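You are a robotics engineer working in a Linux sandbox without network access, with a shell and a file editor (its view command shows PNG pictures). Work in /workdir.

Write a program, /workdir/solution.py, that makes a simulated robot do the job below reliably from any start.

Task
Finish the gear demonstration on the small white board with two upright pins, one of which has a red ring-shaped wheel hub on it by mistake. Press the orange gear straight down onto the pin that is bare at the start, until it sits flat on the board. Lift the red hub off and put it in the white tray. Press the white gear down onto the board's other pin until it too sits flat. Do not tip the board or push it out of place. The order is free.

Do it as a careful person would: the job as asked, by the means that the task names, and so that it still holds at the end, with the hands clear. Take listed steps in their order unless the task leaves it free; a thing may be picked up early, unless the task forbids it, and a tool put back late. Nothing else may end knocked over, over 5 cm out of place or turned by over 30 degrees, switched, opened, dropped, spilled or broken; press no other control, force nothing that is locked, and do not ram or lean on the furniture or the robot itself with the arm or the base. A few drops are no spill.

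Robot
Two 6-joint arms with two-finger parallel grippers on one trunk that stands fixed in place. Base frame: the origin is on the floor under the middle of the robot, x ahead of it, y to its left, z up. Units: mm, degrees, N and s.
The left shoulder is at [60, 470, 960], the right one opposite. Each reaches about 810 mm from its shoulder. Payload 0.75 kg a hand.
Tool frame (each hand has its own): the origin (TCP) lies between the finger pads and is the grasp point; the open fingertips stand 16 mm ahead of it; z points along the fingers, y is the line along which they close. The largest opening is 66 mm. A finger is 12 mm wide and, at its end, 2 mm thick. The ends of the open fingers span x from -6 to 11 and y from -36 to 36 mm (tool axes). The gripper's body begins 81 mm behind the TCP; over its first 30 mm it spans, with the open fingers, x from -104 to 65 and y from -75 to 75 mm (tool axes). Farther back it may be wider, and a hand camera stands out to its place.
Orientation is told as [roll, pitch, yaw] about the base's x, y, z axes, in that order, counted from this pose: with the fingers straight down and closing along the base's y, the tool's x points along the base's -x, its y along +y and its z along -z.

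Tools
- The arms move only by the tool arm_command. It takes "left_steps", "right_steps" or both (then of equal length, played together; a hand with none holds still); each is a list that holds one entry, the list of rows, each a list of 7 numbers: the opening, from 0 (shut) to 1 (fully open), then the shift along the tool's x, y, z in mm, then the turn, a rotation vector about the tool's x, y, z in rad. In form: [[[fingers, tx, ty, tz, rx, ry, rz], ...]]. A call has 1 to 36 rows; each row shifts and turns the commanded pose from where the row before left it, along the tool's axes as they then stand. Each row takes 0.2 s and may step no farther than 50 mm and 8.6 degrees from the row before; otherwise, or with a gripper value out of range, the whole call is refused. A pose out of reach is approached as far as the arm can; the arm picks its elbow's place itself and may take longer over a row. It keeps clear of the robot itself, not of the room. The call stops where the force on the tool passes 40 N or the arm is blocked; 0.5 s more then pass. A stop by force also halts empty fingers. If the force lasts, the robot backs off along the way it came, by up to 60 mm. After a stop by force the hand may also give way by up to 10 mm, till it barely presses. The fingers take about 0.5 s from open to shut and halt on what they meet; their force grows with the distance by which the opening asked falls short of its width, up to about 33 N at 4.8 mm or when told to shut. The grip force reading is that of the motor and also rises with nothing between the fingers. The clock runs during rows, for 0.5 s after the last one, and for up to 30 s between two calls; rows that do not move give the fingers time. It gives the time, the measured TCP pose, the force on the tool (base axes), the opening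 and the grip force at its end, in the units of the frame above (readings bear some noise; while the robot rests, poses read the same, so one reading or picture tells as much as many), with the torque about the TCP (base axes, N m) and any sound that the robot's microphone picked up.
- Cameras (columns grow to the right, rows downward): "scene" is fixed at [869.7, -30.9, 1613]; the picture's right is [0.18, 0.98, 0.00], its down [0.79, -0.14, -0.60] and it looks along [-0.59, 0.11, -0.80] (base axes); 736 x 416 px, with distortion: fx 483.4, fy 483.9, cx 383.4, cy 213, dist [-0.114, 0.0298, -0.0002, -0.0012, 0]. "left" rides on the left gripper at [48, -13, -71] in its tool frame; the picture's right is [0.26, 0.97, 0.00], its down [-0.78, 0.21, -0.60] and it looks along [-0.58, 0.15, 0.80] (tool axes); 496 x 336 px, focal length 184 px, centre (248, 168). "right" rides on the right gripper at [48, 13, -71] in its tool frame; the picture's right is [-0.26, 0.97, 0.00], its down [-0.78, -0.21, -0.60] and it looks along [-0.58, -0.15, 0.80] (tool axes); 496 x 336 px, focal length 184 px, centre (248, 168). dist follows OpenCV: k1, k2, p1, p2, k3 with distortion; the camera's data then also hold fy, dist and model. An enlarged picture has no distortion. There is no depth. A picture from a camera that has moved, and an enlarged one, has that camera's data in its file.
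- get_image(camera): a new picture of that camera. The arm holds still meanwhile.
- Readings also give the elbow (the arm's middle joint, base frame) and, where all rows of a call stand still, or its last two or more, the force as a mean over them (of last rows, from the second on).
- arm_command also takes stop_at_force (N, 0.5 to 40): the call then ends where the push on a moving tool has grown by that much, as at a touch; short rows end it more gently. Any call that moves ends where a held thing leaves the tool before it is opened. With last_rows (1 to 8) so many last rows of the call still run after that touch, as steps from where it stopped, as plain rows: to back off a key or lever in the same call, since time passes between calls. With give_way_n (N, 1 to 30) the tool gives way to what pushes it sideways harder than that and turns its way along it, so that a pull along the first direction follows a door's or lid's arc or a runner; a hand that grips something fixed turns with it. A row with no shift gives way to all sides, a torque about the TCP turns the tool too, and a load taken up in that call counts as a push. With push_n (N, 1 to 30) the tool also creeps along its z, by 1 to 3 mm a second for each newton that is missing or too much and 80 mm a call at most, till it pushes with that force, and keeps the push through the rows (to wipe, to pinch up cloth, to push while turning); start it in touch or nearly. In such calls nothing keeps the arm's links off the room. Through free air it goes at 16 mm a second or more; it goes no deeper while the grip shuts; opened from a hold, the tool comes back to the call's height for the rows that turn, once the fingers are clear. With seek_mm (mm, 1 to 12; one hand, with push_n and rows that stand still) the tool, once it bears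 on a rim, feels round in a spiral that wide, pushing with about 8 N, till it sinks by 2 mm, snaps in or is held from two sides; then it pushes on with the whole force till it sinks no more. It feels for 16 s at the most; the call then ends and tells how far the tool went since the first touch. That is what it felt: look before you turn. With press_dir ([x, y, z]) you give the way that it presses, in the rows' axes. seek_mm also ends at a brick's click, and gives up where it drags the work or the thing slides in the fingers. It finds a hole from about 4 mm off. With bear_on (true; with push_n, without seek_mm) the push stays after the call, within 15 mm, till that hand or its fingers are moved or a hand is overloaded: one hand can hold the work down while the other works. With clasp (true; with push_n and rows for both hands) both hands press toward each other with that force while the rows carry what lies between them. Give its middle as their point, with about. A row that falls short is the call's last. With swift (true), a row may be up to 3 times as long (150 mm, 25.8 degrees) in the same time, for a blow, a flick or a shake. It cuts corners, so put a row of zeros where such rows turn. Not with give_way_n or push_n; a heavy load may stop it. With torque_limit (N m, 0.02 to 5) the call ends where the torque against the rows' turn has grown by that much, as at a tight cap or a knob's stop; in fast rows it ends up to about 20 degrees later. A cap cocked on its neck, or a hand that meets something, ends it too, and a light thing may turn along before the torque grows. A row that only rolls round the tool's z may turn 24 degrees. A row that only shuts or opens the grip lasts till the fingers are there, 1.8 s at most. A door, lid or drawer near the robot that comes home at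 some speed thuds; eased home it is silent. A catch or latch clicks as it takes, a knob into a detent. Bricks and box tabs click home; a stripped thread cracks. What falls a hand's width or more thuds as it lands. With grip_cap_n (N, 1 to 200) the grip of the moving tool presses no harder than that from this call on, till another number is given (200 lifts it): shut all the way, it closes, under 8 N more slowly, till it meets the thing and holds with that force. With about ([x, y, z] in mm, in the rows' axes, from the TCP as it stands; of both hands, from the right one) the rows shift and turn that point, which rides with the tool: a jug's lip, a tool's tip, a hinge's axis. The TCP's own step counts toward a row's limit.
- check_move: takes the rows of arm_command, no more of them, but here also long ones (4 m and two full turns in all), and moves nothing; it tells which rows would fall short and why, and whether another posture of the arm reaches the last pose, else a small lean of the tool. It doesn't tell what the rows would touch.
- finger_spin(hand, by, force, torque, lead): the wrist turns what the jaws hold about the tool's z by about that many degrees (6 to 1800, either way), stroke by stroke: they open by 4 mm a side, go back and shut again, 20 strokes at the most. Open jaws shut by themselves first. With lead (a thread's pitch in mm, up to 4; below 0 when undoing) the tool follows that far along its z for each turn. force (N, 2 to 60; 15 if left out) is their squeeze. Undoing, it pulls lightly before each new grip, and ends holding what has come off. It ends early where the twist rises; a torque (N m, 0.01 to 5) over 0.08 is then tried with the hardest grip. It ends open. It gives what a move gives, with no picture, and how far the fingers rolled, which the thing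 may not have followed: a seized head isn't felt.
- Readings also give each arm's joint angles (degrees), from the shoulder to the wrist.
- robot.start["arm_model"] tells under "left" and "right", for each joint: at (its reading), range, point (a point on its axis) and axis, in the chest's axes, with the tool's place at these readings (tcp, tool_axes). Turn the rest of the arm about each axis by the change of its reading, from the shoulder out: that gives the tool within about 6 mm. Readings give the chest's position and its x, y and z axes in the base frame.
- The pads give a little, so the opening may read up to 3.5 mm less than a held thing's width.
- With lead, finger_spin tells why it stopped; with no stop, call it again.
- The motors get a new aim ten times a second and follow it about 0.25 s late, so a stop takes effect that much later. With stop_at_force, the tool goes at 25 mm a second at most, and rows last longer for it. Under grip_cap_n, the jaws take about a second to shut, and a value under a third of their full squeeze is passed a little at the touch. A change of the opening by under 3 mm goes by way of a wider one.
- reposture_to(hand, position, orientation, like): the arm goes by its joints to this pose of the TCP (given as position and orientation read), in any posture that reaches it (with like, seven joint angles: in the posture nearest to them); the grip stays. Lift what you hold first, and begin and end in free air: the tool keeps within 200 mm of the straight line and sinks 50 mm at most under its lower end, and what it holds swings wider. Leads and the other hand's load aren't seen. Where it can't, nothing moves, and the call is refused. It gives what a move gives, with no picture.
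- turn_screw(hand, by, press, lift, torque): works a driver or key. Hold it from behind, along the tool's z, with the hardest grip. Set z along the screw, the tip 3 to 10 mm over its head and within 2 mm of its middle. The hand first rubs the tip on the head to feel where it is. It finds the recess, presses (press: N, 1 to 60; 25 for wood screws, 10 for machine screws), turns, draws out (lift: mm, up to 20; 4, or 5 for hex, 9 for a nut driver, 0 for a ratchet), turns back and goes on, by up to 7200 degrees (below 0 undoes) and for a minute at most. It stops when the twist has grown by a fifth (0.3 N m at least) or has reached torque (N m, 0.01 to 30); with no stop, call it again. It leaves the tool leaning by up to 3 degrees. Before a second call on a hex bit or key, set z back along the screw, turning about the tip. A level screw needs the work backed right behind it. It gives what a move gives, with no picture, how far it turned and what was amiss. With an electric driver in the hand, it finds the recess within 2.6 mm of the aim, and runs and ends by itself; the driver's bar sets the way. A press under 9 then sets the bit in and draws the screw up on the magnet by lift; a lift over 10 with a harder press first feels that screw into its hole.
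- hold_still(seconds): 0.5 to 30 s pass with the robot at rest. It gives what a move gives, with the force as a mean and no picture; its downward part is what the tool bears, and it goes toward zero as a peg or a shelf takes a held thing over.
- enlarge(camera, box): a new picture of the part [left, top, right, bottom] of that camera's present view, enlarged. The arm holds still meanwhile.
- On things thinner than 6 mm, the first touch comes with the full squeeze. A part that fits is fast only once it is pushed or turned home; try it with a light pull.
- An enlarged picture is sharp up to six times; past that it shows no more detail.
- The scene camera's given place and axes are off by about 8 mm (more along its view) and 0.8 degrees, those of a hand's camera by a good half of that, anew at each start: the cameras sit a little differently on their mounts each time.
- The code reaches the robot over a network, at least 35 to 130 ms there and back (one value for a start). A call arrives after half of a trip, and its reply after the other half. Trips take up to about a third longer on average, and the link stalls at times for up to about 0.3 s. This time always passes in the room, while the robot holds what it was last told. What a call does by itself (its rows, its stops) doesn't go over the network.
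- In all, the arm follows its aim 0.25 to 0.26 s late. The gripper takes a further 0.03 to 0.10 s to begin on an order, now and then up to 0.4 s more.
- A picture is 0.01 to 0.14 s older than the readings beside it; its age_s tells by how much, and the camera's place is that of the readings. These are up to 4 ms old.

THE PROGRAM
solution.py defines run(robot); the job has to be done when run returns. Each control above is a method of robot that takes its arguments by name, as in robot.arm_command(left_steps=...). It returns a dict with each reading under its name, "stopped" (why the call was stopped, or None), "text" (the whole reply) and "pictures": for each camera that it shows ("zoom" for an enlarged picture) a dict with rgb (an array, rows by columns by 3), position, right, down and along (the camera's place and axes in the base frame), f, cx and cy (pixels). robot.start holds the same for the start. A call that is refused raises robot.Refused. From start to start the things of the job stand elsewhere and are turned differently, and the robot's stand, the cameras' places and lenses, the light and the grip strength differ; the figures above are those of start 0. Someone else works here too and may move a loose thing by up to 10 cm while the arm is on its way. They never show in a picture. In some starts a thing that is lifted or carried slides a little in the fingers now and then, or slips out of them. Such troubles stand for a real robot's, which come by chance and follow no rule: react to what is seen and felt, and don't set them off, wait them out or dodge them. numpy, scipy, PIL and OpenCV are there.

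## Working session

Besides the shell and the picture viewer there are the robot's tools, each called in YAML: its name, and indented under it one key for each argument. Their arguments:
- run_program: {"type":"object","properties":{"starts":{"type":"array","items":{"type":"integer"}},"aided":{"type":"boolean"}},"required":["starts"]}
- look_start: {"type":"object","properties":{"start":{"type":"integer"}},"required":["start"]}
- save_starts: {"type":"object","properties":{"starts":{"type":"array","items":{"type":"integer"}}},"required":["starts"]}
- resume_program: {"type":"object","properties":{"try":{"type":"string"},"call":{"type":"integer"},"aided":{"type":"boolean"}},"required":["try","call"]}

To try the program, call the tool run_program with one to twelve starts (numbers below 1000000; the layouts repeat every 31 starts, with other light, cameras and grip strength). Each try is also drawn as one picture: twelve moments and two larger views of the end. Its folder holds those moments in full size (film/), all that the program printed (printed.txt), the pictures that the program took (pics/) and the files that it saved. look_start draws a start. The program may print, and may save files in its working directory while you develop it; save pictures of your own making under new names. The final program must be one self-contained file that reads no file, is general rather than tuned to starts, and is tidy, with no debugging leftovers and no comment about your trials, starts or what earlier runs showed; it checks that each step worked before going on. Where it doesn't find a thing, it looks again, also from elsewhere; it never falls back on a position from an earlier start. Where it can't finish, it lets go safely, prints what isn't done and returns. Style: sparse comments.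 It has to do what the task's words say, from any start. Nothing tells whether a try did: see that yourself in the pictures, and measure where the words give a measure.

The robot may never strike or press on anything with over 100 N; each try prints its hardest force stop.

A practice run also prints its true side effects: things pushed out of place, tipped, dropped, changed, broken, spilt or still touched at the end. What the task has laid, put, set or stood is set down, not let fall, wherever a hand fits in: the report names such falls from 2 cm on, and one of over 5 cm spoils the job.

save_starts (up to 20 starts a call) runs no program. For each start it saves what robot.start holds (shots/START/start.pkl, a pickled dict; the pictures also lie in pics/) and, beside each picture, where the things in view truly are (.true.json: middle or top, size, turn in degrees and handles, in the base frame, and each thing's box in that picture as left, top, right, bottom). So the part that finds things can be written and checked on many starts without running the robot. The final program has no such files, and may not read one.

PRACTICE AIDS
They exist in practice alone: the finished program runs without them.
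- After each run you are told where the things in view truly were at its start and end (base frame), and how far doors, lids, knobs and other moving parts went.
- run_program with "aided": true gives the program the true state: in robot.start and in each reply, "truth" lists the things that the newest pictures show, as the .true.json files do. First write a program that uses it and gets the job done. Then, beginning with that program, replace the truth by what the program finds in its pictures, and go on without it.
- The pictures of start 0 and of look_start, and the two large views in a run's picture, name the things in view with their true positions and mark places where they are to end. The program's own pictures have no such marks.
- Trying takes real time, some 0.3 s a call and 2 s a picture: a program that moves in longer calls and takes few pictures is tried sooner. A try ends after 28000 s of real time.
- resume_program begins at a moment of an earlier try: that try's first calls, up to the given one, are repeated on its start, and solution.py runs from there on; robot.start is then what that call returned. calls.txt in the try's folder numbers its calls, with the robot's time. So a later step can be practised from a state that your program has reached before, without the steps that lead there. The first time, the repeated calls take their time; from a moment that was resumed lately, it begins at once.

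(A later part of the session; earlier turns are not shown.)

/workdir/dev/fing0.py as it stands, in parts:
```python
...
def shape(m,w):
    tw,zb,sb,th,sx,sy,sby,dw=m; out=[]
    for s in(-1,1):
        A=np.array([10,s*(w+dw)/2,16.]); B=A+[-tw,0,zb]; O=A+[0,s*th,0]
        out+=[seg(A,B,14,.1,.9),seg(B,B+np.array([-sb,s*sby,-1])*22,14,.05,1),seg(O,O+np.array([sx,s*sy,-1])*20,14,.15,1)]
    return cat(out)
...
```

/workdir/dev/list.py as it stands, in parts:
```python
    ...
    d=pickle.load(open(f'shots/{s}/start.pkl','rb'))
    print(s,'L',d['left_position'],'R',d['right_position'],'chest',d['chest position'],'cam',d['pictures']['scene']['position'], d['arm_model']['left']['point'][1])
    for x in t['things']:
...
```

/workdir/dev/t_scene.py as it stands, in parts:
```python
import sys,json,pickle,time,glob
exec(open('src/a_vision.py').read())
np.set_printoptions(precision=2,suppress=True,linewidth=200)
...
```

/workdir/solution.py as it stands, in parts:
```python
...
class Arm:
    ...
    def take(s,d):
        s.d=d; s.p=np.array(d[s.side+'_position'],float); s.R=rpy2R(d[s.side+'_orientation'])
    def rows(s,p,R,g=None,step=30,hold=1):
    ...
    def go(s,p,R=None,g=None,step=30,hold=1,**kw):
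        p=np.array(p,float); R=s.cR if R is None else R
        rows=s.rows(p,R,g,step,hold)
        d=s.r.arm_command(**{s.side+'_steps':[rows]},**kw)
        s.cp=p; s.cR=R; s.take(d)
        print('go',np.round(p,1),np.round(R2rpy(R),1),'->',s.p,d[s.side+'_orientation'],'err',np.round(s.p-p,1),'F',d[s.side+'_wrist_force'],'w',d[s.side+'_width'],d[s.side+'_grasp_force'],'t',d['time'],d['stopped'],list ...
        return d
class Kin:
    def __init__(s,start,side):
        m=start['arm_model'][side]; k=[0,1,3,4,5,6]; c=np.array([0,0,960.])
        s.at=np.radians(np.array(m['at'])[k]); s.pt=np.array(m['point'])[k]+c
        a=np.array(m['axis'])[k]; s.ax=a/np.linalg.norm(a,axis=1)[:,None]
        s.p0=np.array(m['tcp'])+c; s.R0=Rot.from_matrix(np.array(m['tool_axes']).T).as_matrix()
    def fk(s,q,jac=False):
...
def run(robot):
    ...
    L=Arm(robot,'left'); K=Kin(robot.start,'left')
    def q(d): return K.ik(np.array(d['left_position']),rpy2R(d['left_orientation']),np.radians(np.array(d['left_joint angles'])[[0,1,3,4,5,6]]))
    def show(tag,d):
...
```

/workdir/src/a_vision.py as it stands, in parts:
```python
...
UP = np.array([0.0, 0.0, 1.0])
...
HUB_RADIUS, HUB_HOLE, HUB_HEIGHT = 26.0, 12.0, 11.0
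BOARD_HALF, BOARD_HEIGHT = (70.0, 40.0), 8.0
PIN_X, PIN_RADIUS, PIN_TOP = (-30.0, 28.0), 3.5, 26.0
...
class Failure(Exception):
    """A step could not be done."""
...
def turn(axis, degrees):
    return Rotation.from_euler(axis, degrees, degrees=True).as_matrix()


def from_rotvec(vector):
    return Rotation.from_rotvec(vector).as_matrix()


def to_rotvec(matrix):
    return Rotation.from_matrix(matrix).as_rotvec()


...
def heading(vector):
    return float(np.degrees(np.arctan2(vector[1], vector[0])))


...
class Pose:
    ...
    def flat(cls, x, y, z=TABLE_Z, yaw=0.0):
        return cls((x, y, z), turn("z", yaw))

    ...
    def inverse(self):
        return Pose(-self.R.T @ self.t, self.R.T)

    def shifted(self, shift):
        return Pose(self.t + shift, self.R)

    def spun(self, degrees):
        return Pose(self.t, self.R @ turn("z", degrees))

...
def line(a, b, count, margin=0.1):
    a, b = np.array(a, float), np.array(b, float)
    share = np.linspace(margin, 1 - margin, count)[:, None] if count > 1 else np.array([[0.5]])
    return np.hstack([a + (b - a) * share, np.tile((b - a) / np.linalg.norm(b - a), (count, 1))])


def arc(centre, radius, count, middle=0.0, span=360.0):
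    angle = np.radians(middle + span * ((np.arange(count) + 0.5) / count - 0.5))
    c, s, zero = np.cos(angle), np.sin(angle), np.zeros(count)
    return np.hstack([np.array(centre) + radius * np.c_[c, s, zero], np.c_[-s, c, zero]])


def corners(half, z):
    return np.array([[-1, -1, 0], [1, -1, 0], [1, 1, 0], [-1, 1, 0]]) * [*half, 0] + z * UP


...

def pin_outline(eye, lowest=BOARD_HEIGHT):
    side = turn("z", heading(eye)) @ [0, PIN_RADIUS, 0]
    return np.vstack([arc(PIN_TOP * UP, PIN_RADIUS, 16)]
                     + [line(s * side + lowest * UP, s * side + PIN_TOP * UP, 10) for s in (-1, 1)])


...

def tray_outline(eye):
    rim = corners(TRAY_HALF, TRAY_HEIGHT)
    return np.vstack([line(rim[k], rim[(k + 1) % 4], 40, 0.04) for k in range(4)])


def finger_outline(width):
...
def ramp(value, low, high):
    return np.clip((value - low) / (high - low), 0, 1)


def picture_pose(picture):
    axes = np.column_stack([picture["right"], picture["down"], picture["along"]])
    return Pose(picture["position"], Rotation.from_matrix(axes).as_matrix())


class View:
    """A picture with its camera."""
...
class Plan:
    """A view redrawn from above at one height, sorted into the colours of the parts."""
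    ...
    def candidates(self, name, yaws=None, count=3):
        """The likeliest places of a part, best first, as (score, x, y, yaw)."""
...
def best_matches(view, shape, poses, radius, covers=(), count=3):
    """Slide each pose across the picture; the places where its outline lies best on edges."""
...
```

```bash
cd /workdir; cat > src/b_arm.py <<'EOF'


# ---------------------------------------------------------------- arm

FINGERS_DOWN = np.diag([-1.0, 1.0, -1.0])
JOINTS = [0, 1, 3, 4, 5, 6]
DEAD_BAND = np.radians([0.15, 0.9, 0.5, 0.25, 0.4, 0.25])
SAG = np.radians([0.0, -0.9, -0.5, 0.0, 0.0, 0.0])
RUN_UP = np.radians([0.3, 0.7, 0.6, 0.5, -0.6, 0.5])
LONGEST_REACH = 590.0
FULL_OPENING = 66.0


def attitude(azimuth, lean):
    """Fingers down but leaning out toward the azimuth, closing horizontally."""
    return turn("z", azimuth) @ turn("y", -lean) @ FINGERS_DOWN


def between(a, b, pace, swing=6.0):
    spin = to_rotvec(a.R.T @ b.R)
    count = int(max(np.linalg.norm(b.t - a.t) / pace, np.degrees(np.linalg.norm(spin)) / swing)) + 1
    return [Pose(a.t + (b.t - a.t) * k / count, a.R @ from_rotvec(spin * k / count))
            for k in range(1, count + 1)]


class Arm:
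    """Moves one arm, allowing for the sag and the friction of each joint."""

    def __init__(self, robot, side):
        self.robot, self.side = robot, side
        model = robot.start["arm_model"][side]
        chest = Pose(robot.start["chest position"], np.transpose(robot.start["chest axes"]))
        self.zero = np.radians(model["at"])[JOINTS]
        self.limits = np.radians(model["range"])[JOINTS]
        self.points = chest @ np.array(model["point"])[JOINTS]
        axes = np.array(model["axis"])[JOINTS] @ chest.R.T
        self.axes = axes / np.linalg.norm(axes, axis=1, keepdims=True)
        self.home = chest @ Pose(model["tcp"], Rotation.from_matrix(np.transpose(model["tool_axes"])).as_matrix())
        self.shoulder, self.wrist = self.points[1], self.home.inverse() @ self.points[4]
        self.level, self.rise = np.eye(3), 0.0
        self.joints = self.zero
        self.take(robot.start)
        self.opening = self.width
        self.sag, self.play = SAG.copy(), np.zeros(6)
        self.command = self.forward(self.joints + self.sag)[0]

    def take(self, reply):
        side = self.side
        self.read = Pose(reply[side + "_position"], turn("xyz", reply[side + "_orientation"]) @ FINGERS_DOWN)
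        self.width, self.force = reply[side + "_width"], np.array(reply[side + "_wrist_force"])
        self.joints = self.solve(self.read, np.radians(reply[side + "_joint angles"])[JOINTS])

    @property
    def tool(self):
        """The reading, with its height and tilt corrected by what the camera has seen."""
        return Pose(self.read.t + self.rise * UP, self.read.R @ self.level)

    def as_read(self, tool):
        return Pose(tool.t - self.rise * UP, tool.R @ self.level.T)

    def forward(self, joints):
        moved, axes, points = Pose(), [], []
        for axis, point, angle in zip(self.axes, self.points, joints - self.zero):
            axes.append(moved.R @ axis)
            points.append(moved @ point)
            spin = from_rotvec(axis * angle)
            moved = moved @ Pose(point - spin @ point, spin)
        pose = moved @ self.home
        return pose, np.hstack([np.cross(axes, pose.t - points), axes]).T

    def solve(self, pose, joints):
        for _ in range(40):
            now, jacobian = self.forward(joints)
            step = np.linalg.lstsq(jacobian, np.r_[pose.t - now.t, to_rotvec(pose.R @ now.R.T)], rcond=None)[0]
            joints = joints + step * min(1.0, 0.25 / (abs(step).max() + 1e-12))
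            if abs(step).max() < 1e-5:
                break
        return joints

    def stretch(self, tool):
        return float(np.linalg.norm(self.as_read(tool) @ self.wrist - self.shoulder))

    def azimuth(self, point):
        return heading(np.subtract(point[:2], self.shoulder[:2]))

    def send(self, commands, **options):
        """Play commanded poses; False if the robot stopped early."""
        rows = []
        for command in commands:
            for pose in between(self.command, command, 48.0, 8.3):
                step = self.command.inverse() @ pose
                rows.append([self.opening / FULL_OPENING, *step.t.tolist(), *to_rotvec(step.R).tolist()])
                self.command = pose
        for first in range(0, len(rows), 36):
            reply = self.robot.arm_command(**{self.side + "_steps": [rows[first:first + 36]]}, **options)
            self.take(reply)
            if reply["stopped"]:
                self.command = self.forward(self.joints + self.sag + self.play * DEAD_BAND)[0]
                return False
        return True

    def move(self, *targets, pace=25.0, free=True):
        """Go through tool poses along straight lines."""
        pose, joints, commands = self.read, self.joints, []
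        for target in map(self.as_read, targets):
            if np.linalg.norm(target @ self.wrist - self.shoulder) > LONGEST_REACH + 10:
                raise Failure("a place is out of reach")
            for pose in between(pose, target, pace):
                reached = self.solve(pose, joints)
                self.play = np.clip(self.play + (reached - joints) / np.radians(0.08), -1, 1)
                joints = reached
                aim = joints + self.sag + self.play * DEAD_BAND
                commands.append(self.forward(aim)[0])
            commands.append(commands[-1])
        if not self.send(commands):
            return False
        if free:
            self.sag = self.sag + np.clip(joints - self.joints, -0.02, 0.02)
        return True

    def settle(self, target, *before):
        """Arrive with every joint turning as in a descent, which makes the arm repeat well."""
        above = self.forward(self.solve(self.as_read(target), self.joints) - RUN_UP)[0]
        above = Pose(above.t + self.rise * UP, above.R @ self.level)
        return self.move(*before, above, above, target)

    def nudge(self, shift, pace=5.0, **options):
        """Shift the command as it stands."""
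        return self.send(between(self.command, self.command.shifted(shift), pace), **options)

    def grip(self, opening, rows=3, **options):
        self.opening = min(opening, FULL_OPENING)
        return self.send([self.command] * rows, **options)
EOF
cat > src/c_eye.py <<'EOF'


# ---------------------------------------------------------------- hand camera

class Hand(Arm):
    def __init__(self, robot, side):
        super().__init__(robot, side)
        self.lens = robot.start["pictures"][side]
        self.mount = self.read.inverse() @ picture_pose(self.lens)
        self.given_mount = self.mount

    def view(self, picture):
        self.read = picture_pose(picture) @ self.given_mount.inverse()
        self.joints = self.solve(self.read, self.joints)
        return View(picture, self.tool @ self.mount)

    def snapshot(self):
        return self.view(self.robot.get_image(camera=self.side)["pictures"][self.side])

    def zoom(self, pose, radius):
        """An enlarged picture of what lies within a radius of a pose."""
        ring = pose @ np.vstack([arc(z * UP, radius, 16)[:, :3] for z in (0, BOSS_HEIGHT)])
        local = (self.tool @ self.mount).inverse() @ ring
        pixels = local[:, :2] / np.maximum(local[:, 2:], 10) * self.lens["f"] + [self.lens["cx"], self.lens["cy"]]
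        box = enclose(pixels, self.lens["rgb"].shape[1::-1])
        return self.view(self.robot.enlarge(camera=self.side, box=box)["pictures"]["zoom"])

    def calibrate(self):
        """Find where the camera truly sits, from the outline of the open fingertips."""
        view = self.zoom(self.tool @ Pose(TIP_CORNER - [4, 0, 14]), 42)
        shade = view.rgb.max(2)
        view.rgb = np.dstack([100 * ramp(shade / np.percentile(shade, 75), 0.25, 0.55)] * 3).astype(np.float32)
        view.room[4:-4, 4:-4] = 10
        outline = finger_outline(self.width)
        start = best_matches(view, lambda eye: outline, [self.tool], 10)[0]
        fit = refine([view], lambda eye: outline, start, (10, 10, 10, 0.4, 0.4), (5, 4, 3, 2, 1.2, 0.8, 0.6))
        if fit.quality > 0.6:
            self.mount = fit.pose.inverse() @ view.camera
        return fit.quality > 0.6

    def relevel(self, pose, height):
        """Correct the hand's tilt and height by a part that rests level at a known height."""
        tool = self.tool
        axis = np.cross(pose.R[:, 2], UP)
        spin = from_rotvec(axis * np.radians(pose.tilt) / max(np.linalg.norm(axis), 1e-9))
        place = tool.t + spin @ (pose.t - tool.t)
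        self.level = self.read.R.T @ spin @ tool.R
        self.rise += height - place[2]
        return Pose((*place[:2], height), spin @ pose.R)


def enclose(pixels, size):
    """The smallest useful zoom box around pixels."""
    size = np.array(size, float)
    low, high = np.clip(pixels.min(0), 0, size), np.clip(pixels.max(0), 0, size)
    half = size * np.clip(((high - low) / size).max(), 1 / 6, 1) / 2
    middle = np.clip((low + high) / 2, half, size - half)
    return [int(round(edge)) for edge in (*(middle - half), *(middle + half))]
EOF
cat > dev/hooks.py <<'EOF'


# ================= dev hooks
import pickle, os, time as _time
np.set_printoptions(precision=2, suppress=True, linewidth=200)
LOG = []
_n = [0]
def P(pose):
    return f"{np.round(pose.t,2)} yaw {pose.yaw:.1f} tilt {pose.tilt:.2f}"
def dump(view, shape, pose, tag, covers=()):
    img = cv2.resize(np.clip(view.rgb, 0, 255).astype(np.uint8)[..., ::-1], None, fx=2, fy=2)
    for sh, po in zip(shape, pose) if isinstance(shape, list) else [(shape, pose)]:
        for u in view.outline(sh, po, covers)[1]:
            cv2.circle(img, tuple(int(round((c + .5) * 2 * 4 - 2)) for c in u), 4, (0, 200, 0), -1, cv2.LINE_AA, 2)
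    _n[0] += 1
    cv2.putText(img, f'{_n[0]} {tag}', (5, 24), 0, .8, (255, 0, 255), 2)
    cv2.imwrite(f'fit{_n[0]:03d}.jpg', img)
_refine = refine
def refine(views, shape, pose, slack, *a, **k):
    f = _refine(views, shape, pose, slack, *a, **k)
    return f
_send = Arm.send
def send(self, commands, **o):
    r = _send(self, commands, **o)
    print(f'   {self.side[0]} n{len(commands)} tool', np.round(self.tool.t, 1), 'cmd-read', np.round(self.command.t - self.read.t, 1), 'F', self.force, 'w', self.width, o or '', '' if r else 'STOPPED')
    return r
Arm.send = send
_move = Arm.move
def move(self, *t, **o):
    r = _move(self, *t, **o)
    print('     err', np.round(self.tool.t - t[-1].t, 2), np.round(np.degrees(to_rotvec(self.tool.R @ t[-1].R.T)), 2), 'sag', np.degrees(self.sag), self.play)
    return r
Arm.move = move
_view = Hand.view
def view(self, picture):
    v = _view(self, picture)
    LOG.append(dict(pic=picture, cam=(v.camera.t, v.camera.R), tool=(self.tool.t, self.tool.R), side=self.side, width=self.width))
    return v
Hand.view = view
def save_log():
    pickle.dump(LOG, open('log.pkl', 'wb'))
EOF
cat > dev/test1.py <<'EOF'

def gear_fit(hand, guess, slack):
    view = hand.zoom(guess, 42)
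    starts = best_matches(view, gear_outline, [guess.spun(a) for a in np.arange(0, 22.5, 3.75)], 12)
    fits = [refine([view], gear_outline, s, slack, (3, 2, 1.5, 1, .6, .4, .4)) for s in starts]
    print([round(f.quality, 2) for f in fits])
    f = max(fits, key=lambda f: f.quality)
    dump(view, gear_outline, f.pose, f'gear {f.quality:.2f}')
    print('gear', P(f.pose), f.quality, f.count, f.spread[:3], np.degrees(f.spread[3:]))
    return f

def run(robot):
  try:
    L = Hand(robot, 'left')
    plan = Plan(View(robot.start['pictures']['scene']), (480, 0), (270, 560), 910)
    _, x, y, _ = plan.candidates('orange')[0]
    g = Pose.flat(x, y)
    R = attitude(L.azimuth(g.t), 20)
    def grasp(g, up):
        return Pose(g.t + up * UP - R @ TIP_CORNER - 2.5 * turn('z', L.azimuth(g.t))[:, 0], R)
    L.opening = 66
    L.move(grasp(g, 120), grasp(g, 65))
    print('cal', L.calibrate(), L.mount.t, L.given_mount.t)
    v = L.snapshot()
    c = Plan(v, g.t, (120, 120), 909).candidates('orange'); print(c)
    g = Pose.flat(*c[0][1:3])
    f = gear_fit(L, g, (30, 30, 15, 6, 30))
    g = L.relevel(f.pose, 900); print(P(g), L.rise, np.degrees(to_rotvec(L.level)))
    for up in (45, 16, 16, 16):
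        L.settle(grasp(g, up))
        f = gear_fit(L, g, (10, 10, 5, 3, 30))
        g = L.relevel(f.pose, 900); print(P(g), L.rise, np.degrees(to_rotvec(L.level)))
        print('OFF', grasp(g, up).t - L.tool.t)
    L.nudge([0, 0, 901 - (L.tool @ TIP_CORNER)[2]])
    f = gear_fit(L, g, (10, 10, 5, 3, 30)); print('in tool', P(L.tool.inverse() @ f.pose))
    L.grip(0, 5)
    f = gear_fit(L, g, (10, 10, 5, 3, 30)); held = L.tool.inverse() @ f.pose; print('in tool', P(held))
    L.move(L.tool.shifted(45 * UP))
    f = gear_fit(L, L.tool @ held, (10, 10, 5, 3, 30)); held = L.tool.inverse() @ f.pose; print('in tool', P(held))
    _, x, y, yaw = plan.candidates('board')[0]
    b = Pose.flat(x, y, 900, yaw)
    pin = b @ Pose((-30, 0, 0))
    R = attitude(L.azimuth(pin.t), 20)
    L.move(grasp(pin, 50), grasp(pin, 75))
    L.snapshot()
    L.zoom(L.tool @ held, 42)
    L.zoom(b, 90)
    L.settle(grasp(pin, 50))
    L.snapshot()
    L.zoom(L.tool @ held, 60)
    L.settle(grasp(pin, 32))
    L.snapshot()
    L.zoom(L.tool @ held, 60)
  finally:
    save_log()
EOF
cat > build.sh <<'EOF'
#!/bin/bash
# usage: build.sh [dev files...]
cd /workdir; cat src/*.py "$@" > solution.py; python -m py_compile solution.py && wc -l solution.py
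EOF
chmod +x build.sh; ./build.sh dev/hooks.py dev/test1.py
```

```text
676 solution.py
```

run_program:
  starts: [0]
  aided: true

```text
start 0: the program ran to its end; ended at 25 s after 28 calls; force stops 0; side effects: pin gear orange is still touched; picture: runs/007_start0/film.png
truly, at the start (base frame, mm): bored gear middle [468.0, 84.0, 904.0], turned -20.0 degrees; first gear pin top [533.0, 170.0, 908.0], turned -90.0 degrees; wheel hub middle [591.0, 166.0, 913.0], turned 0.0 degrees; white sorting tray top [553.0, -70.0, 903.0], turned 0.0 degrees; bored gear middle [425.0, 253.0, 904.0], turned 84.0 degrees; second gear pin top [591.0, 170.0, 908.0], turned -90.0 degrees; gear board middle [563.0, 170.0, 913.0], turned 0.0 degrees; sorting tray middle [553.0, -70.0, 911.0], turned 0.0 degrees; second island drawer middle [486.0, 351.0, 784.0], slid to 0.0 (shut 0.0, open 312.0); third island drawer middle [486.0, -233.0, 784.0], slid to 0.0 (shut 0.0, open 312.0)
truly, at the end (base frame, mm): bored gear middle [531.0, 162.0, 934.0], turned -9.0 degrees; first gear pin top [533.0, 170.0, 908.0], turned -90.0 degrees; wheel hub middle [591.0, 166.0, 913.0], turned 0.0 degrees; white sorting tray top [553.0, -70.0, 903.0], turned 0.0 degrees; bored gear middle [425.0, 253.0, 904.0], turned 84.0 degrees; second gear pin top [591.0, 170.0, 908.0], turned -90.0 degrees; gear board middle [563.0, 170.0, 913.0], turned 0.0 degrees; printed cube middle [733.0, 120.0, 914.0], turned 25.0 degrees; sorting tray middle [553.0, -70.0, 911.0], turned 0.0 degrees; second island drawer middle [486.0, 351.0, 784.0], slid to 0.0 (shut 0.0, open 312.0); printed cube middle [803.0, 30.0, 914.0], turned 50.0 degrees; glue stick middle [640.0,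 450.0, 948.0], turned 0.0 degrees; second pull-out board middle [528.0, 351.0, 681.0], slid to 0.0 (shut 0.0, open 300.0); hex driver middle [740.0, 470.0, 910.0], turned 80.0 degrees; third island drawer middle [486.0, -233.0, 784.0], slid to 0.0 (shut 0.0, open 312.0); memory stick middle [823.0, -130.0, 905.0], turned 30.0 degrees
truly, parts that move: second island drawer slides from 0 (shut) to 312 (open) mm: 0 at the start, 0 to 0 on the way, 0 at the end; third island drawer slides from 0 (shut) to 312 (open) mm: 0 at the start, 0 to 0 on the way, 0 at the end; second pull-out board slides from 0 (shut) to 300 (open) mm: 0 at the start, 0 to 0 on the way, 0 at the end; third pull-out board slides from 0 (shut) to 300 (open) mm: 0 at the start, 0 to 0 on the way, 0 at the end; wheel hub rib slides from 0 (shut) to 2 (open) mm: -0 at the start, -0 to -0 on the way, -0 at the end
0.09 0.07 0.11] [0.13 0.13 0.08]
[475.53  94.82 900.  ] yaw 9.7 tilt 0.00 5.593723929486828 [-2.33 -4.9   0.54]
OFF [-1.87 -2.69  2.7 ]
   l n6 tool [476.3  93.5 934.4] cmd-read [-0.3 -2.6  6.9] F [ 3.4 -1.   5.5] w 65.7  
     err [ 0.78 -1.28  0.45] [ 0.05 -0.2  -0.17] sag [ 0.05 -1.4  -0.84 -0.2   0.45  0.2 ] [ 1.  1.  1.  1. -1.  1.]
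[1.0, 1.0, 1.0]
gear [475.87  95.09 900.24] yaw 9.7 tilt 0.03 0.9952380952380953 209 [0.09 0.06 0.11] [0.14 0.14 0.08]
[475.86  95.08 900.  ] yaw 9.7 tilt 0.00 5.354817515414084 [-2.31 -4.89  0.53]
OFF [-0.12  1.05  0.19]
   l n6 tool [475.3  96.2 933.3] cmd-read [ 0.3 -3.7  7.6] F [-2.   2.1  1.8] w 65.7  
     err [-0.54  1.16 -0.69] [ 0.24 -0.08  0.25] sag [-0.01 -1.23 -1.25  0.14  0.61 -0.18] [ 1.  1.  1.  1. -1.  1.]
[0.99, 0.99, 0.99]
gear [475.81  94.89 899.61] yaw 9.8 tilt 0.10 0.9904761904761905 208 [0.1  0.07 0.11] [0.13 0.13 0.08]
[475.86  94.86 900.  ] yaw 9.8 tilt 0.00 5.741291132564697 [-2.34 -4.99  0.54]
OFF [ 0.66 -1.42  1.13]
   l n3 tool [475.   95.6 921.3] cmd-read [ 0.6 -3.1  6. ] F [ 3.5 -1.2  9. ] w 65.7  
[1.0, 1.0, 1.0]
gear [476.12  95.1  900.66] yaw 9.8 tilt 0.10 0.9951456310679612 205 [0.09 0.06 0.09] [0.11 0.11 0.08]
in tool [ 5.56 -0.14 19.61] yaw 125.9 tilt 160.19
   l n5 tool [475.8  96.2 921.1] cmd-read [-0.2 -3.7  6.2] F [ 9.7 -6.7 12. ] w 48.2  
[0.9, 0.9, 0.9]
gear [477.2   95.9  900.79] yaw 9.9 tilt 0.37 0.9047619047619048 171 [0.11 0.07 0.1 ] [0.13 0.14 0.08]
in tool [ 5.58  0.41 19.31] yaw 125.8 tilt 160.14
   l n3 tool [475.7  96.9 964.1] cmd-read [ 1.3 -2.9 32.3] F [-0.3  0.4 -7.6] w 48.2  
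     err [-0.1   0.41 -1.7 ] [ 0.4   0.49 -0.01] sag [ 0.02 -1.67 -0.71  0.13 -0.12 -0.17] [ 1. -1. -1. -1.  1.  1.]
[0.91, 0.91, 0.91]
gear [476.91  96.68 943.58] yaw 9.8 tilt 0.24 0.9057591623036649 173 [0.11 0.07 0.1 ] [0.13 0.13 0.09]
in tool [ 5.56  0.41 19.35] yaw 125.8 tilt 160.13
   l n8 tool [536.1 173.2 993.7] cmd-read [ 0.8 -0.8 31.7] F [-0.3  1.4 -7.3] w 48.2  
     err [0.59 1.21 0.8 ] [ 0.15 -0.09  0.15] sag [ 0.09 -1.63 -0.62  0.32 -0.24 -0.26] [-1.   -1.   -1.   -0.38  1.    1.  ]
   l n6 tool [535.  170.4 970.5] cmd-read [ 0.4 -3.3  6. ] F [ 2.  -1.1  5.8] w 48.2  
     err [-0.51 -1.59  2.6 ] [-0.39 -0.58 -0.5 ] sag [-0.02 -1.15 -1.07  0.17  0.4   0.19] [ 1.  1.  1.  1. -1.  1.]
   l n6 tool [535.4 171.3 950.4] cmd-read [ 0.8 -2.7  5.5] F [ 3.8 -0.7  6.1] w 48.2  
     err [-0.11 -0.69  0.5 ] [-0.16  0.33  0.52] sag [-0.03 -1.32 -0.65 -0.   -0.02 -0.36] [ 1.  1.  1.  1. -1.  1.]
```

```bash
cd /workdir; head -24 runs/007_start0/printed.txt; ls runs/007_start0 runs/007_start0/pics; cat > dev/sheet.py <<'EOF'
import sys,cv2,numpy as np
cols=int(sys.argv[1]); w=int(sys.argv[2]); I=[cv2.imread(f) for f in sys.argv[3:]]
I=[cv2.resize(i,(w,int(w*336/496)),interpolation=cv2.INTER_AREA) for i in I]
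while len(I)%cols: I.append(np.zeros_like(I[0]))
cv2.imwrite('out/a.png',np.vstack([np.hstack(I[k:k+cols]) for k in range(0,len(I),cols)]))
EOF
cd runs/007_start0; F="$(ls fit001.jpg fit007.jpg) $(ls pics/*.png | tail -7)"; cd ../..; python dev/sheet.py 3 496 $(for f in $F; do echo runs/007_start0/$f; done)
```

```text
   l n13 tool [472.5  87.4 976.9] cmd-read [ 1.  -1.4  6.5] F [ 1.9 -2.1  6.5] w 65.7  
     err [ 0.4   1.05 -6.04] [ 0.34  0.37 -0.06] sag [ 0.13 -1.29 -0.9  -0.07  0.29  0.21] [-1.  1.  1.  1. -1. -1.]
cal True [ 47.74 -14.09 -76.23] [ 47.5  -12.28 -71.08]
[(0.9783958792686462, np.float64(464.59090909090907), np.float64(99.86363636363636), 0.0), (0.4223484396934509, np.float64(478.6909090909091), np.float64(-16.83636363636364), 0.0), (0.2973484396934509, np.float64(585.090909090909), np.float64(108.86363636363633), 0.0)]
[0.41, 0.37, 0.4]
gear [468.03 100.33 893.76] yaw 9.2 tilt 6.25 0.4095238095238095 86 [0.19 0.12 0.37] [0.4  0.37 0.11]
[466.03  91.63 900.  ] yaw 9.3 tilt 0.00 6.969148758039864 [ 5.1  -3.12 -1.8 ]
   l n7 tool [465.   91.7 962.9] cmd-read [ 0.2 -3.9  6.4] F [ 2.5 -1.7  5.6] w 65.7  
     err [-1.04  0.08 -0.07] [-0.11  0.24  0.2 ] sag [ 0.12 -1.19 -1.04 -0.27  0.23  0.03] [ 1.  1.  1.  1. -1.  1.]
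[0.39, 1.0, 0.39]
gear [470.41  93.14 898.95] yaw 9.7 tilt 7.52 1.0 210 [0.12 0.07 0.17] [0.17 0.16 0.08]
[477.59  97.33 900.  ] yaw 9.8 tilt 0.00 6.777225973293184 [-1.76 -5.31  0.37]
OFF [12.59  5.29  0.35]
   l n7 tool [477.6  97.2 932.9] cmd-read [ 0.6 -3.9  7.4] F [ 3.  -0.9  5.2] w 65.7  
     err [ 0.03 -0.08 -1.07] [-0.11 -0.05 -0.07] sag [ 0.14 -1.18 -1.29 -0.35  0.57  0.16] [ 1.  1.  1.  1. -1.  1.]
[0.99, 0.99, 0.99]
gear [475.47  94.43 901.22] yaw 9.7 tilt 0.72 0.9857142857142858 207 [0.09 0.07 0.11] [0.13 0.13 0.08]
[475.53  94.82 900.  ] yaw 9.7 tilt 0.00 5.593723929486828 [-2.33 -4.9   0.54]
OFF [-1.87 -2.69  2.7 ]
   l n6 tool [476.3  93.5 934.4] cmd-read [-0.3 -2.6  6.9] F [ 3.4 -1.   5.5] w 65.7  
     err [ 0.78 -1.28  0.45] [ 0.05 -0.2  -0.17] sag [ 0.05 -1.4  -0.84 -0.2   0.45  0.2 ] [ 1.  1.  1.  1. -1.  1.]
[1.0, 1.0, 1.0]
gear [475.87  95.09 900.24] yaw 9.7 tilt 0.03 0.9952380952380953 209 [0.09 0.06 0.11] [0.14 0.14 0.08]
[475.86  95.08 900.  ] yaw 9.7 tilt 0.00 5.354817515414084 [-2.31 -4.89  0.53]
runs/007_start0:
calls.txt
film
film.png
fit001.jpg
fit002.jpg
fit003.jpg
fit004.jpg
fit005.jpg
fit006.jpg
fit007.jpg
fit008.jpg
log.pkl
pics
printed.txt
solution.py

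runs/007_start0/pics:
000_left.json
000_left.png
000_right.json
000_right.png
000_scene.json
000_scene.png
002_zoom.json
002_zoom.png
003_left.json
003_left.png
004_zoom.json
004_zoom.png
007_zoom.json
007_zoom.png
009_zoom.json
009_zoom.png
011_zoom.json
011_zoom.png
014_zoom.json
014_zoom.png
016_zoom.json
016_zoom.png
018_zoom.json
018_zoom.png
021_zoom.json
021_zoom.png
023_left.json
023_left.png
024_zoom.json
024_zoom.png
025_zoom.json
025_zoom.png
028_left.json
028_left.png
029_zoom.json
029_zoom.png
031_left.json
031_left.png
032_zoom.json
032_zoom.png
```

View /workdir/out/a.png

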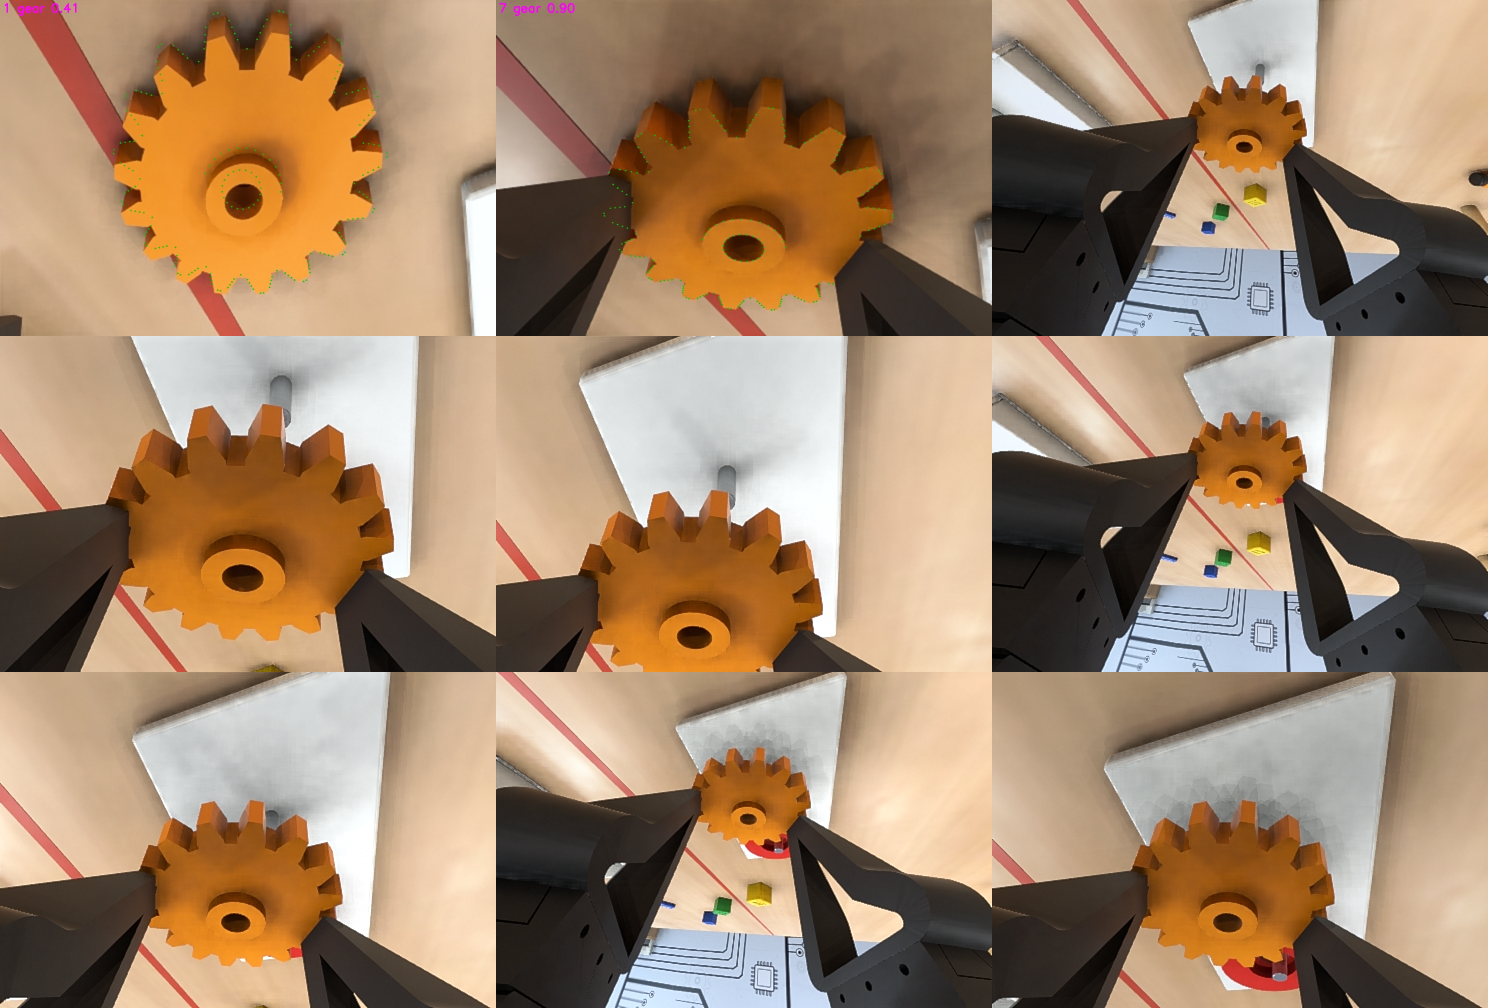

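```bash
cd /workdir; python -c "
import cv2,numpy as np
a=cv2.imread('runs/007_start0/pics/032_zoom.png')[:170,80:420]; b=cv2.imread('runs/007_start0/pics/025_zoom.png')[:170,50:390]
cv2.imwrite('out/a.png',cv2.resize(np.vstack([a,b]),None,fx=4,fy=4,interpolation=cv2.INTER_CUBIC))"
```

```text
(no output)
```

View /workdir/out/a.png

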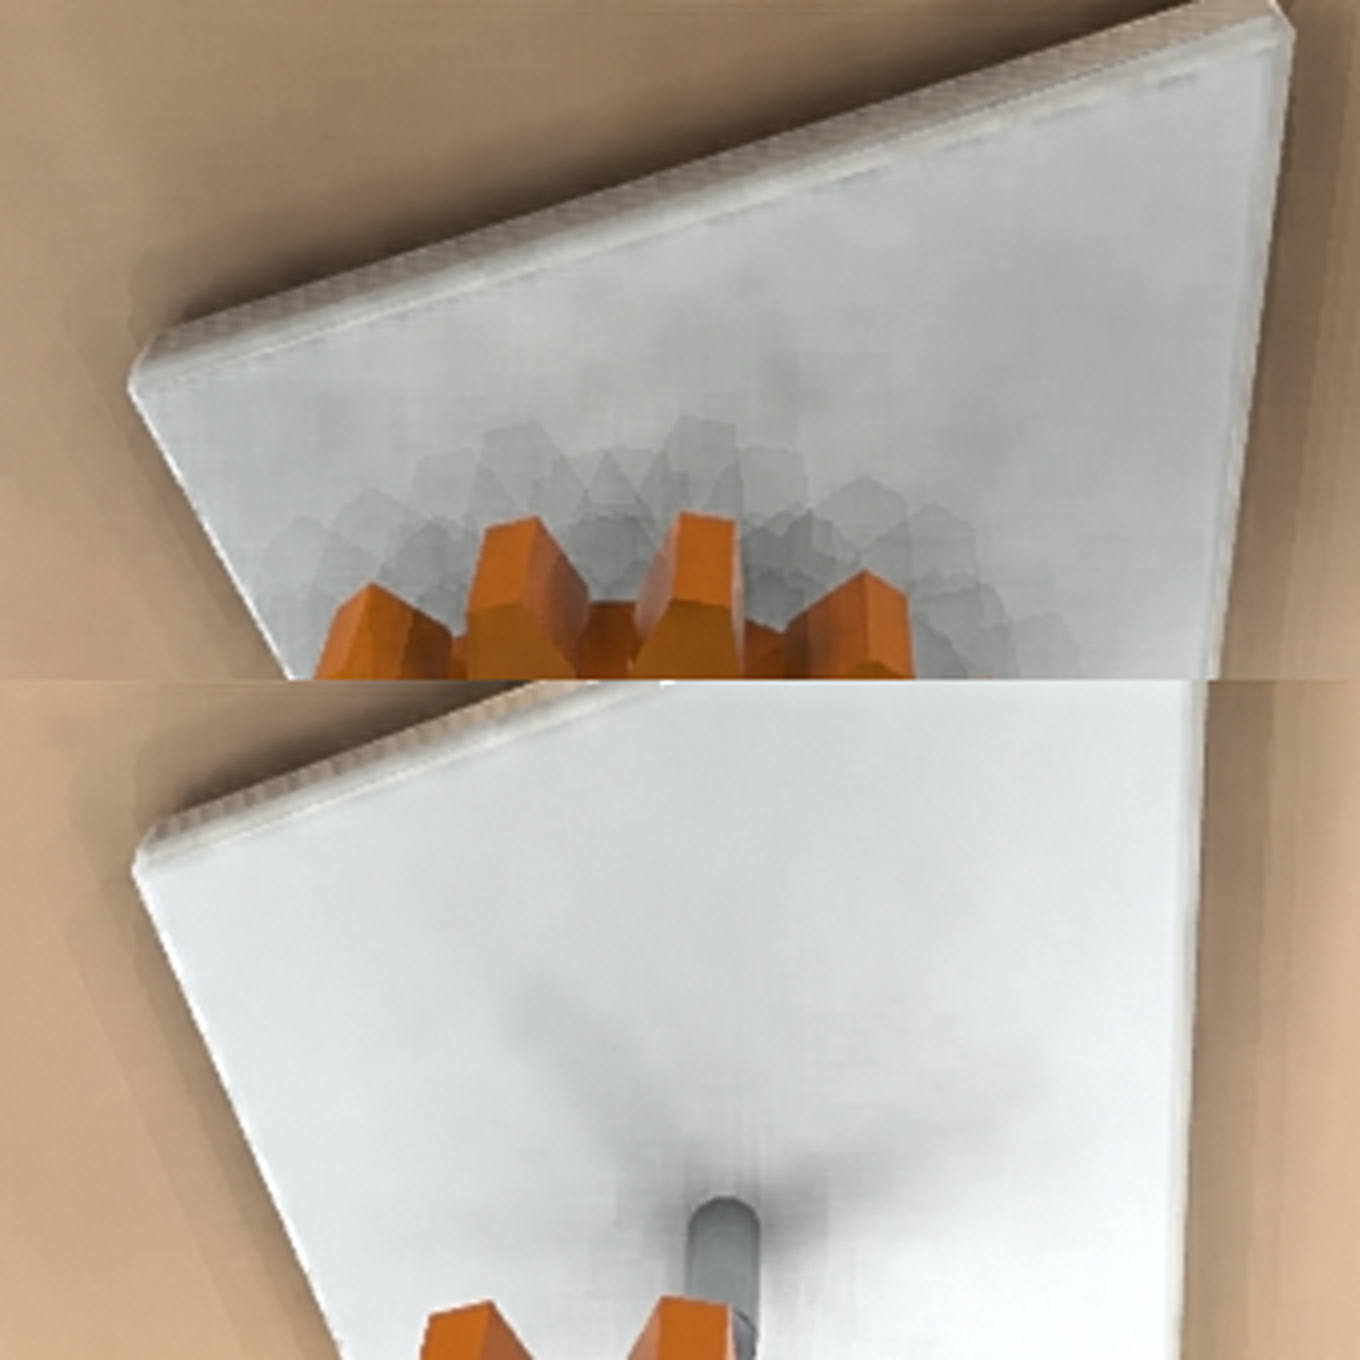

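```bash
cd /workdir; python - <<'EOF'
import re
s=open('src/a_vision.py').read()
a=s.index('def pin_outline'); b=s.index('def tray_outline')
s=s[:a]+'''def pin_outline(eye, x=0.0):
    foot, top = np.array([x, 0, BOARD_HEIGHT]), np.array([x, 0, PIN_TOP])
    facing = heading(eye - foot)
    side = turn("z", facing) @ [0, PIN_RADIUS, 0]
    return np.vstack([arc(top, PIN_RADIUS, 16), arc(foot, PIN_RADIUS, 10, facing, 150)]
                     + [line(foot + s * side, top + s * side, 14) for s in (-1, 1)])


def board_outline(eye):
    """The silhouette of the board, whose edges are rounded."""
    core = corners(np.subtract(BOARD_HALF, BOARD_ROUND), BOARD_HEIGHT - BOARD_ROUND)
    sides = []
    for k in range(4):
        a, b = core[k], core[(k + 1) % 4]
        along = (b - a) / np.linalg.norm(b - a)
        drop = (BOARD_HEIGHT - 2 * BOARD_ROUND) * UP * ((eye - a) @ np.cross(along, UP) > BOARD_ROUND)
        outward = np.cross(along, eye - a + drop)
        shift = BOARD_ROUND * outward / np.linalg.norm(outward) - drop
        sides.append(line(a + shift, b + shift, (70, 40)[k % 2], 0.02))
    return np.vstack(sides)


'''+s[b:]
s=s.replace("BOARD_HALF, BOARD_HEIGHT = (70.0, 40.0), 8.0","BOARD_HALF, BOARD_HEIGHT, BOARD_ROUND = (70.0, 40.0), 8.0, 2.0")
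open('src/a_vision.py','w').write(s)
EOF
cat > dev/off.py <<'EOF'
import glob,pickle,sys,os,time
for f in sorted(glob.glob('/workdir/src/*.py')): exec(compile(open(f).read(),f,'exec'))
exec(open('/workdir/dev/hooks.py').read())
def load(run):
    L=pickle.load(open(glob.glob(f'/workdir/runs/{run}*/log.pkl')[0],'rb'))
    return [(View(e['pic'],Pose(*e['cam'])),Pose(*e['tool'])) for e in L]
os.makedirs('/workdir/out/f',exist_ok=True); os.chdir('/workdir/out/f')
for f in glob.glob('*.jpg'): os.remove(f)
EOF
cat > dev/t2.py <<'EOF'
exec(open('/workdir/dev/off.py').read())
V=load('007')
held=V[9][1].inverse()@Pose.flat(476.91,96.68,943.58,9.8)
b=Pose.flat(568,180,900,0)
for i in (12,13,14,15,16):
    v,tool=V[i]; cov=[(tool@held,32.5,9)]
    if i==12:
        b=best_matches(v,board_outline,[b.spun(a) for a in (-4,-2,0,2,4)],15,cov)[0]; print(P(b))
    for BOARD_ROUND in (1,1.5,2,3):
        f=refine([v],board_outline,b,(10,10,2,1,5),(4,3,2,1.5,1,.6,.4),cov)
        if i<15:
            p=f.pose@Pose((-30,0,0)); g=refine([v],pin_outline,p,(5,5,.01,.01,.01),(2,1.5,1,.6,.4),cov)
        print(i,BOARD_ROUND,P(f.pose),round(f.quality,2),f.count,f.spread[:3],'pin',f.pose@[-30,0,0],(g.pose.t-p.t,round(g.quality,2),g.count) if i<15 else '')
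        if BOARD_ROUND==2: dump(v,[board_outline,pin_outline],[f.pose,f.pose@Pose((-30,0,0))],'b',cov); nb=f.pose
    b=nb
EOF
python dev/t2.py; python dev/sheet.py 2 744 out/f/fit00[135].jpg
```

```text
[567.75 177.94 900.77] yaw 0.0 tilt 0.00
12 1 [568.52 178.16 900.42] yaw -1.1 tilt 0.09 1.0 103 [0.09 0.06 0.22] pin [538.52 178.74 900.38] (array([ 0.2 , -0.09, -0.  ]), 1.0, 22)
12 1.5 [568.33 178.18 900.81] yaw -1.1 tilt 0.07 1.0 102 [0.09 0.06 0.22] pin [538.34 178.76 900.78] (array([ 0.18, -0.07, -0.  ]), 0.95, 21)
12 2 [568.14 178.2  901.16] yaw -1.1 tilt 0.05 1.0 102 [0.09 0.06 0.23] pin [538.15 178.77 901.15] (array([ 0.18, -0.04, -0.  ]), 0.95, 21)
12 3 [567.8  178.21 902.04] yaw -1.1 tilt 0.05 0.99 102 [0.09 0.06 0.24] pin [537.8  178.79 902.01] (array([ 0.13,  0.04, -0.  ]), 0.91, 20)
13 1 [568.43 178.99 900.81] yaw -0.9 tilt 0.12 1.0 99 [0.17 0.18 0.79] pin [538.44 179.46 900.75] (array([0., 0., 0.]), 0.0, 0)
13 1.5 [568.21 179.01 901.14] yaw -0.9 tilt 0.06 1.0 100 [0.18 0.18 0.79] pin [538.22 179.48 901.11] (array([0., 0., 0.]), 0.0, 0)
13 2 [567.99 179.04 901.48] yaw -0.9 tilt 0.00 1.0 100 [0.18 0.18 0.8 ] pin [537.99 179.5  901.49] (array([0., 0., 0.]), 0.0, 0)
13 3 [567.54 179.09 902.15] yaw -0.8 tilt 0.12 1.0 100 [0.19 0.19 0.82] pin [537.54 179.53 902.21] (array([0., 0., 0.]), 0.0, 0)
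14 1 [568.36 179.06 900.79] yaw -0.9 tilt 0.10 1.0 102 [0.11 0.13 0.6 ] pin [538.37 179.52 900.74] (array([0., 0., 0.]), 0.0, 0)
14 1.5 [568.14 179.08 901.16] yaw -0.9 tilt 0.07 1.0 103 [0.12 0.13 0.6 ] pin [538.15 179.54 901.13] (array([0., 0., 0.]), 0.0, 0)
14 2 [567.92 179.1  901.52] yaw -0.9 tilt 0.02 1.0 102 [0.12 0.13 0.63] pin [537.93 179.55 901.51] (array([0., 0., 0.]), 0.0, 0)
14 3 [567.48 179.14 902.24] yaw -0.8 tilt 0.07 1.0 103 [0.14 0.13 0.62] pin [537.48 179.59 902.27] (array([0., 0., 0.]), 0.0, 0)
15 1 [568.51 178.74 901.22] yaw -0.8 tilt 0.23 0.9 118 [0.12 0.1  0.31] pin [538.51 179.17 901.11] 
15 1.5 [568.26 178.76 901.61] yaw -0.8 tilt 0.22 0.89 118 [0.12 0.11 0.31] pin [538.27 179.19 901.51] 
15 2 [568.02 178.77 901.97] yaw -0.8 tilt 0.20 0.89 119 [0.12 0.11 0.3 ] pin [538.02 179.21 901.89] 
15 3 [567.53 178.81 902.7 ] yaw -0.8 tilt 0.21 0.89 119 [0.12 0.11 0.3 ] pin [537.54 179.25 902.64] 
16 1 [568.54 178.83 901.11] yaw -0.8 tilt 0.13 0.89 119 [0.07 0.06 0.2 ] pin [538.54 179.23 901.05] 
16 1.5 [568.29 178.85 901.49] yaw -0.8 tilt 0.14 0.89 119 [0.07 0.06 0.19] pin [538.3  179.25 901.43] 
16 2 [568.05 178.86 901.87] yaw -0.8 tilt 0.15 0.89 119 [0.07 0.06 0.19] pin [538.05 179.27 901.82] 
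16 3 [567.57 178.89 902.64] yaw -0.8 tilt 0.10 0.89 120 [0.07 0.06 0.19] pin [537.57 179.29 902.59] 
```

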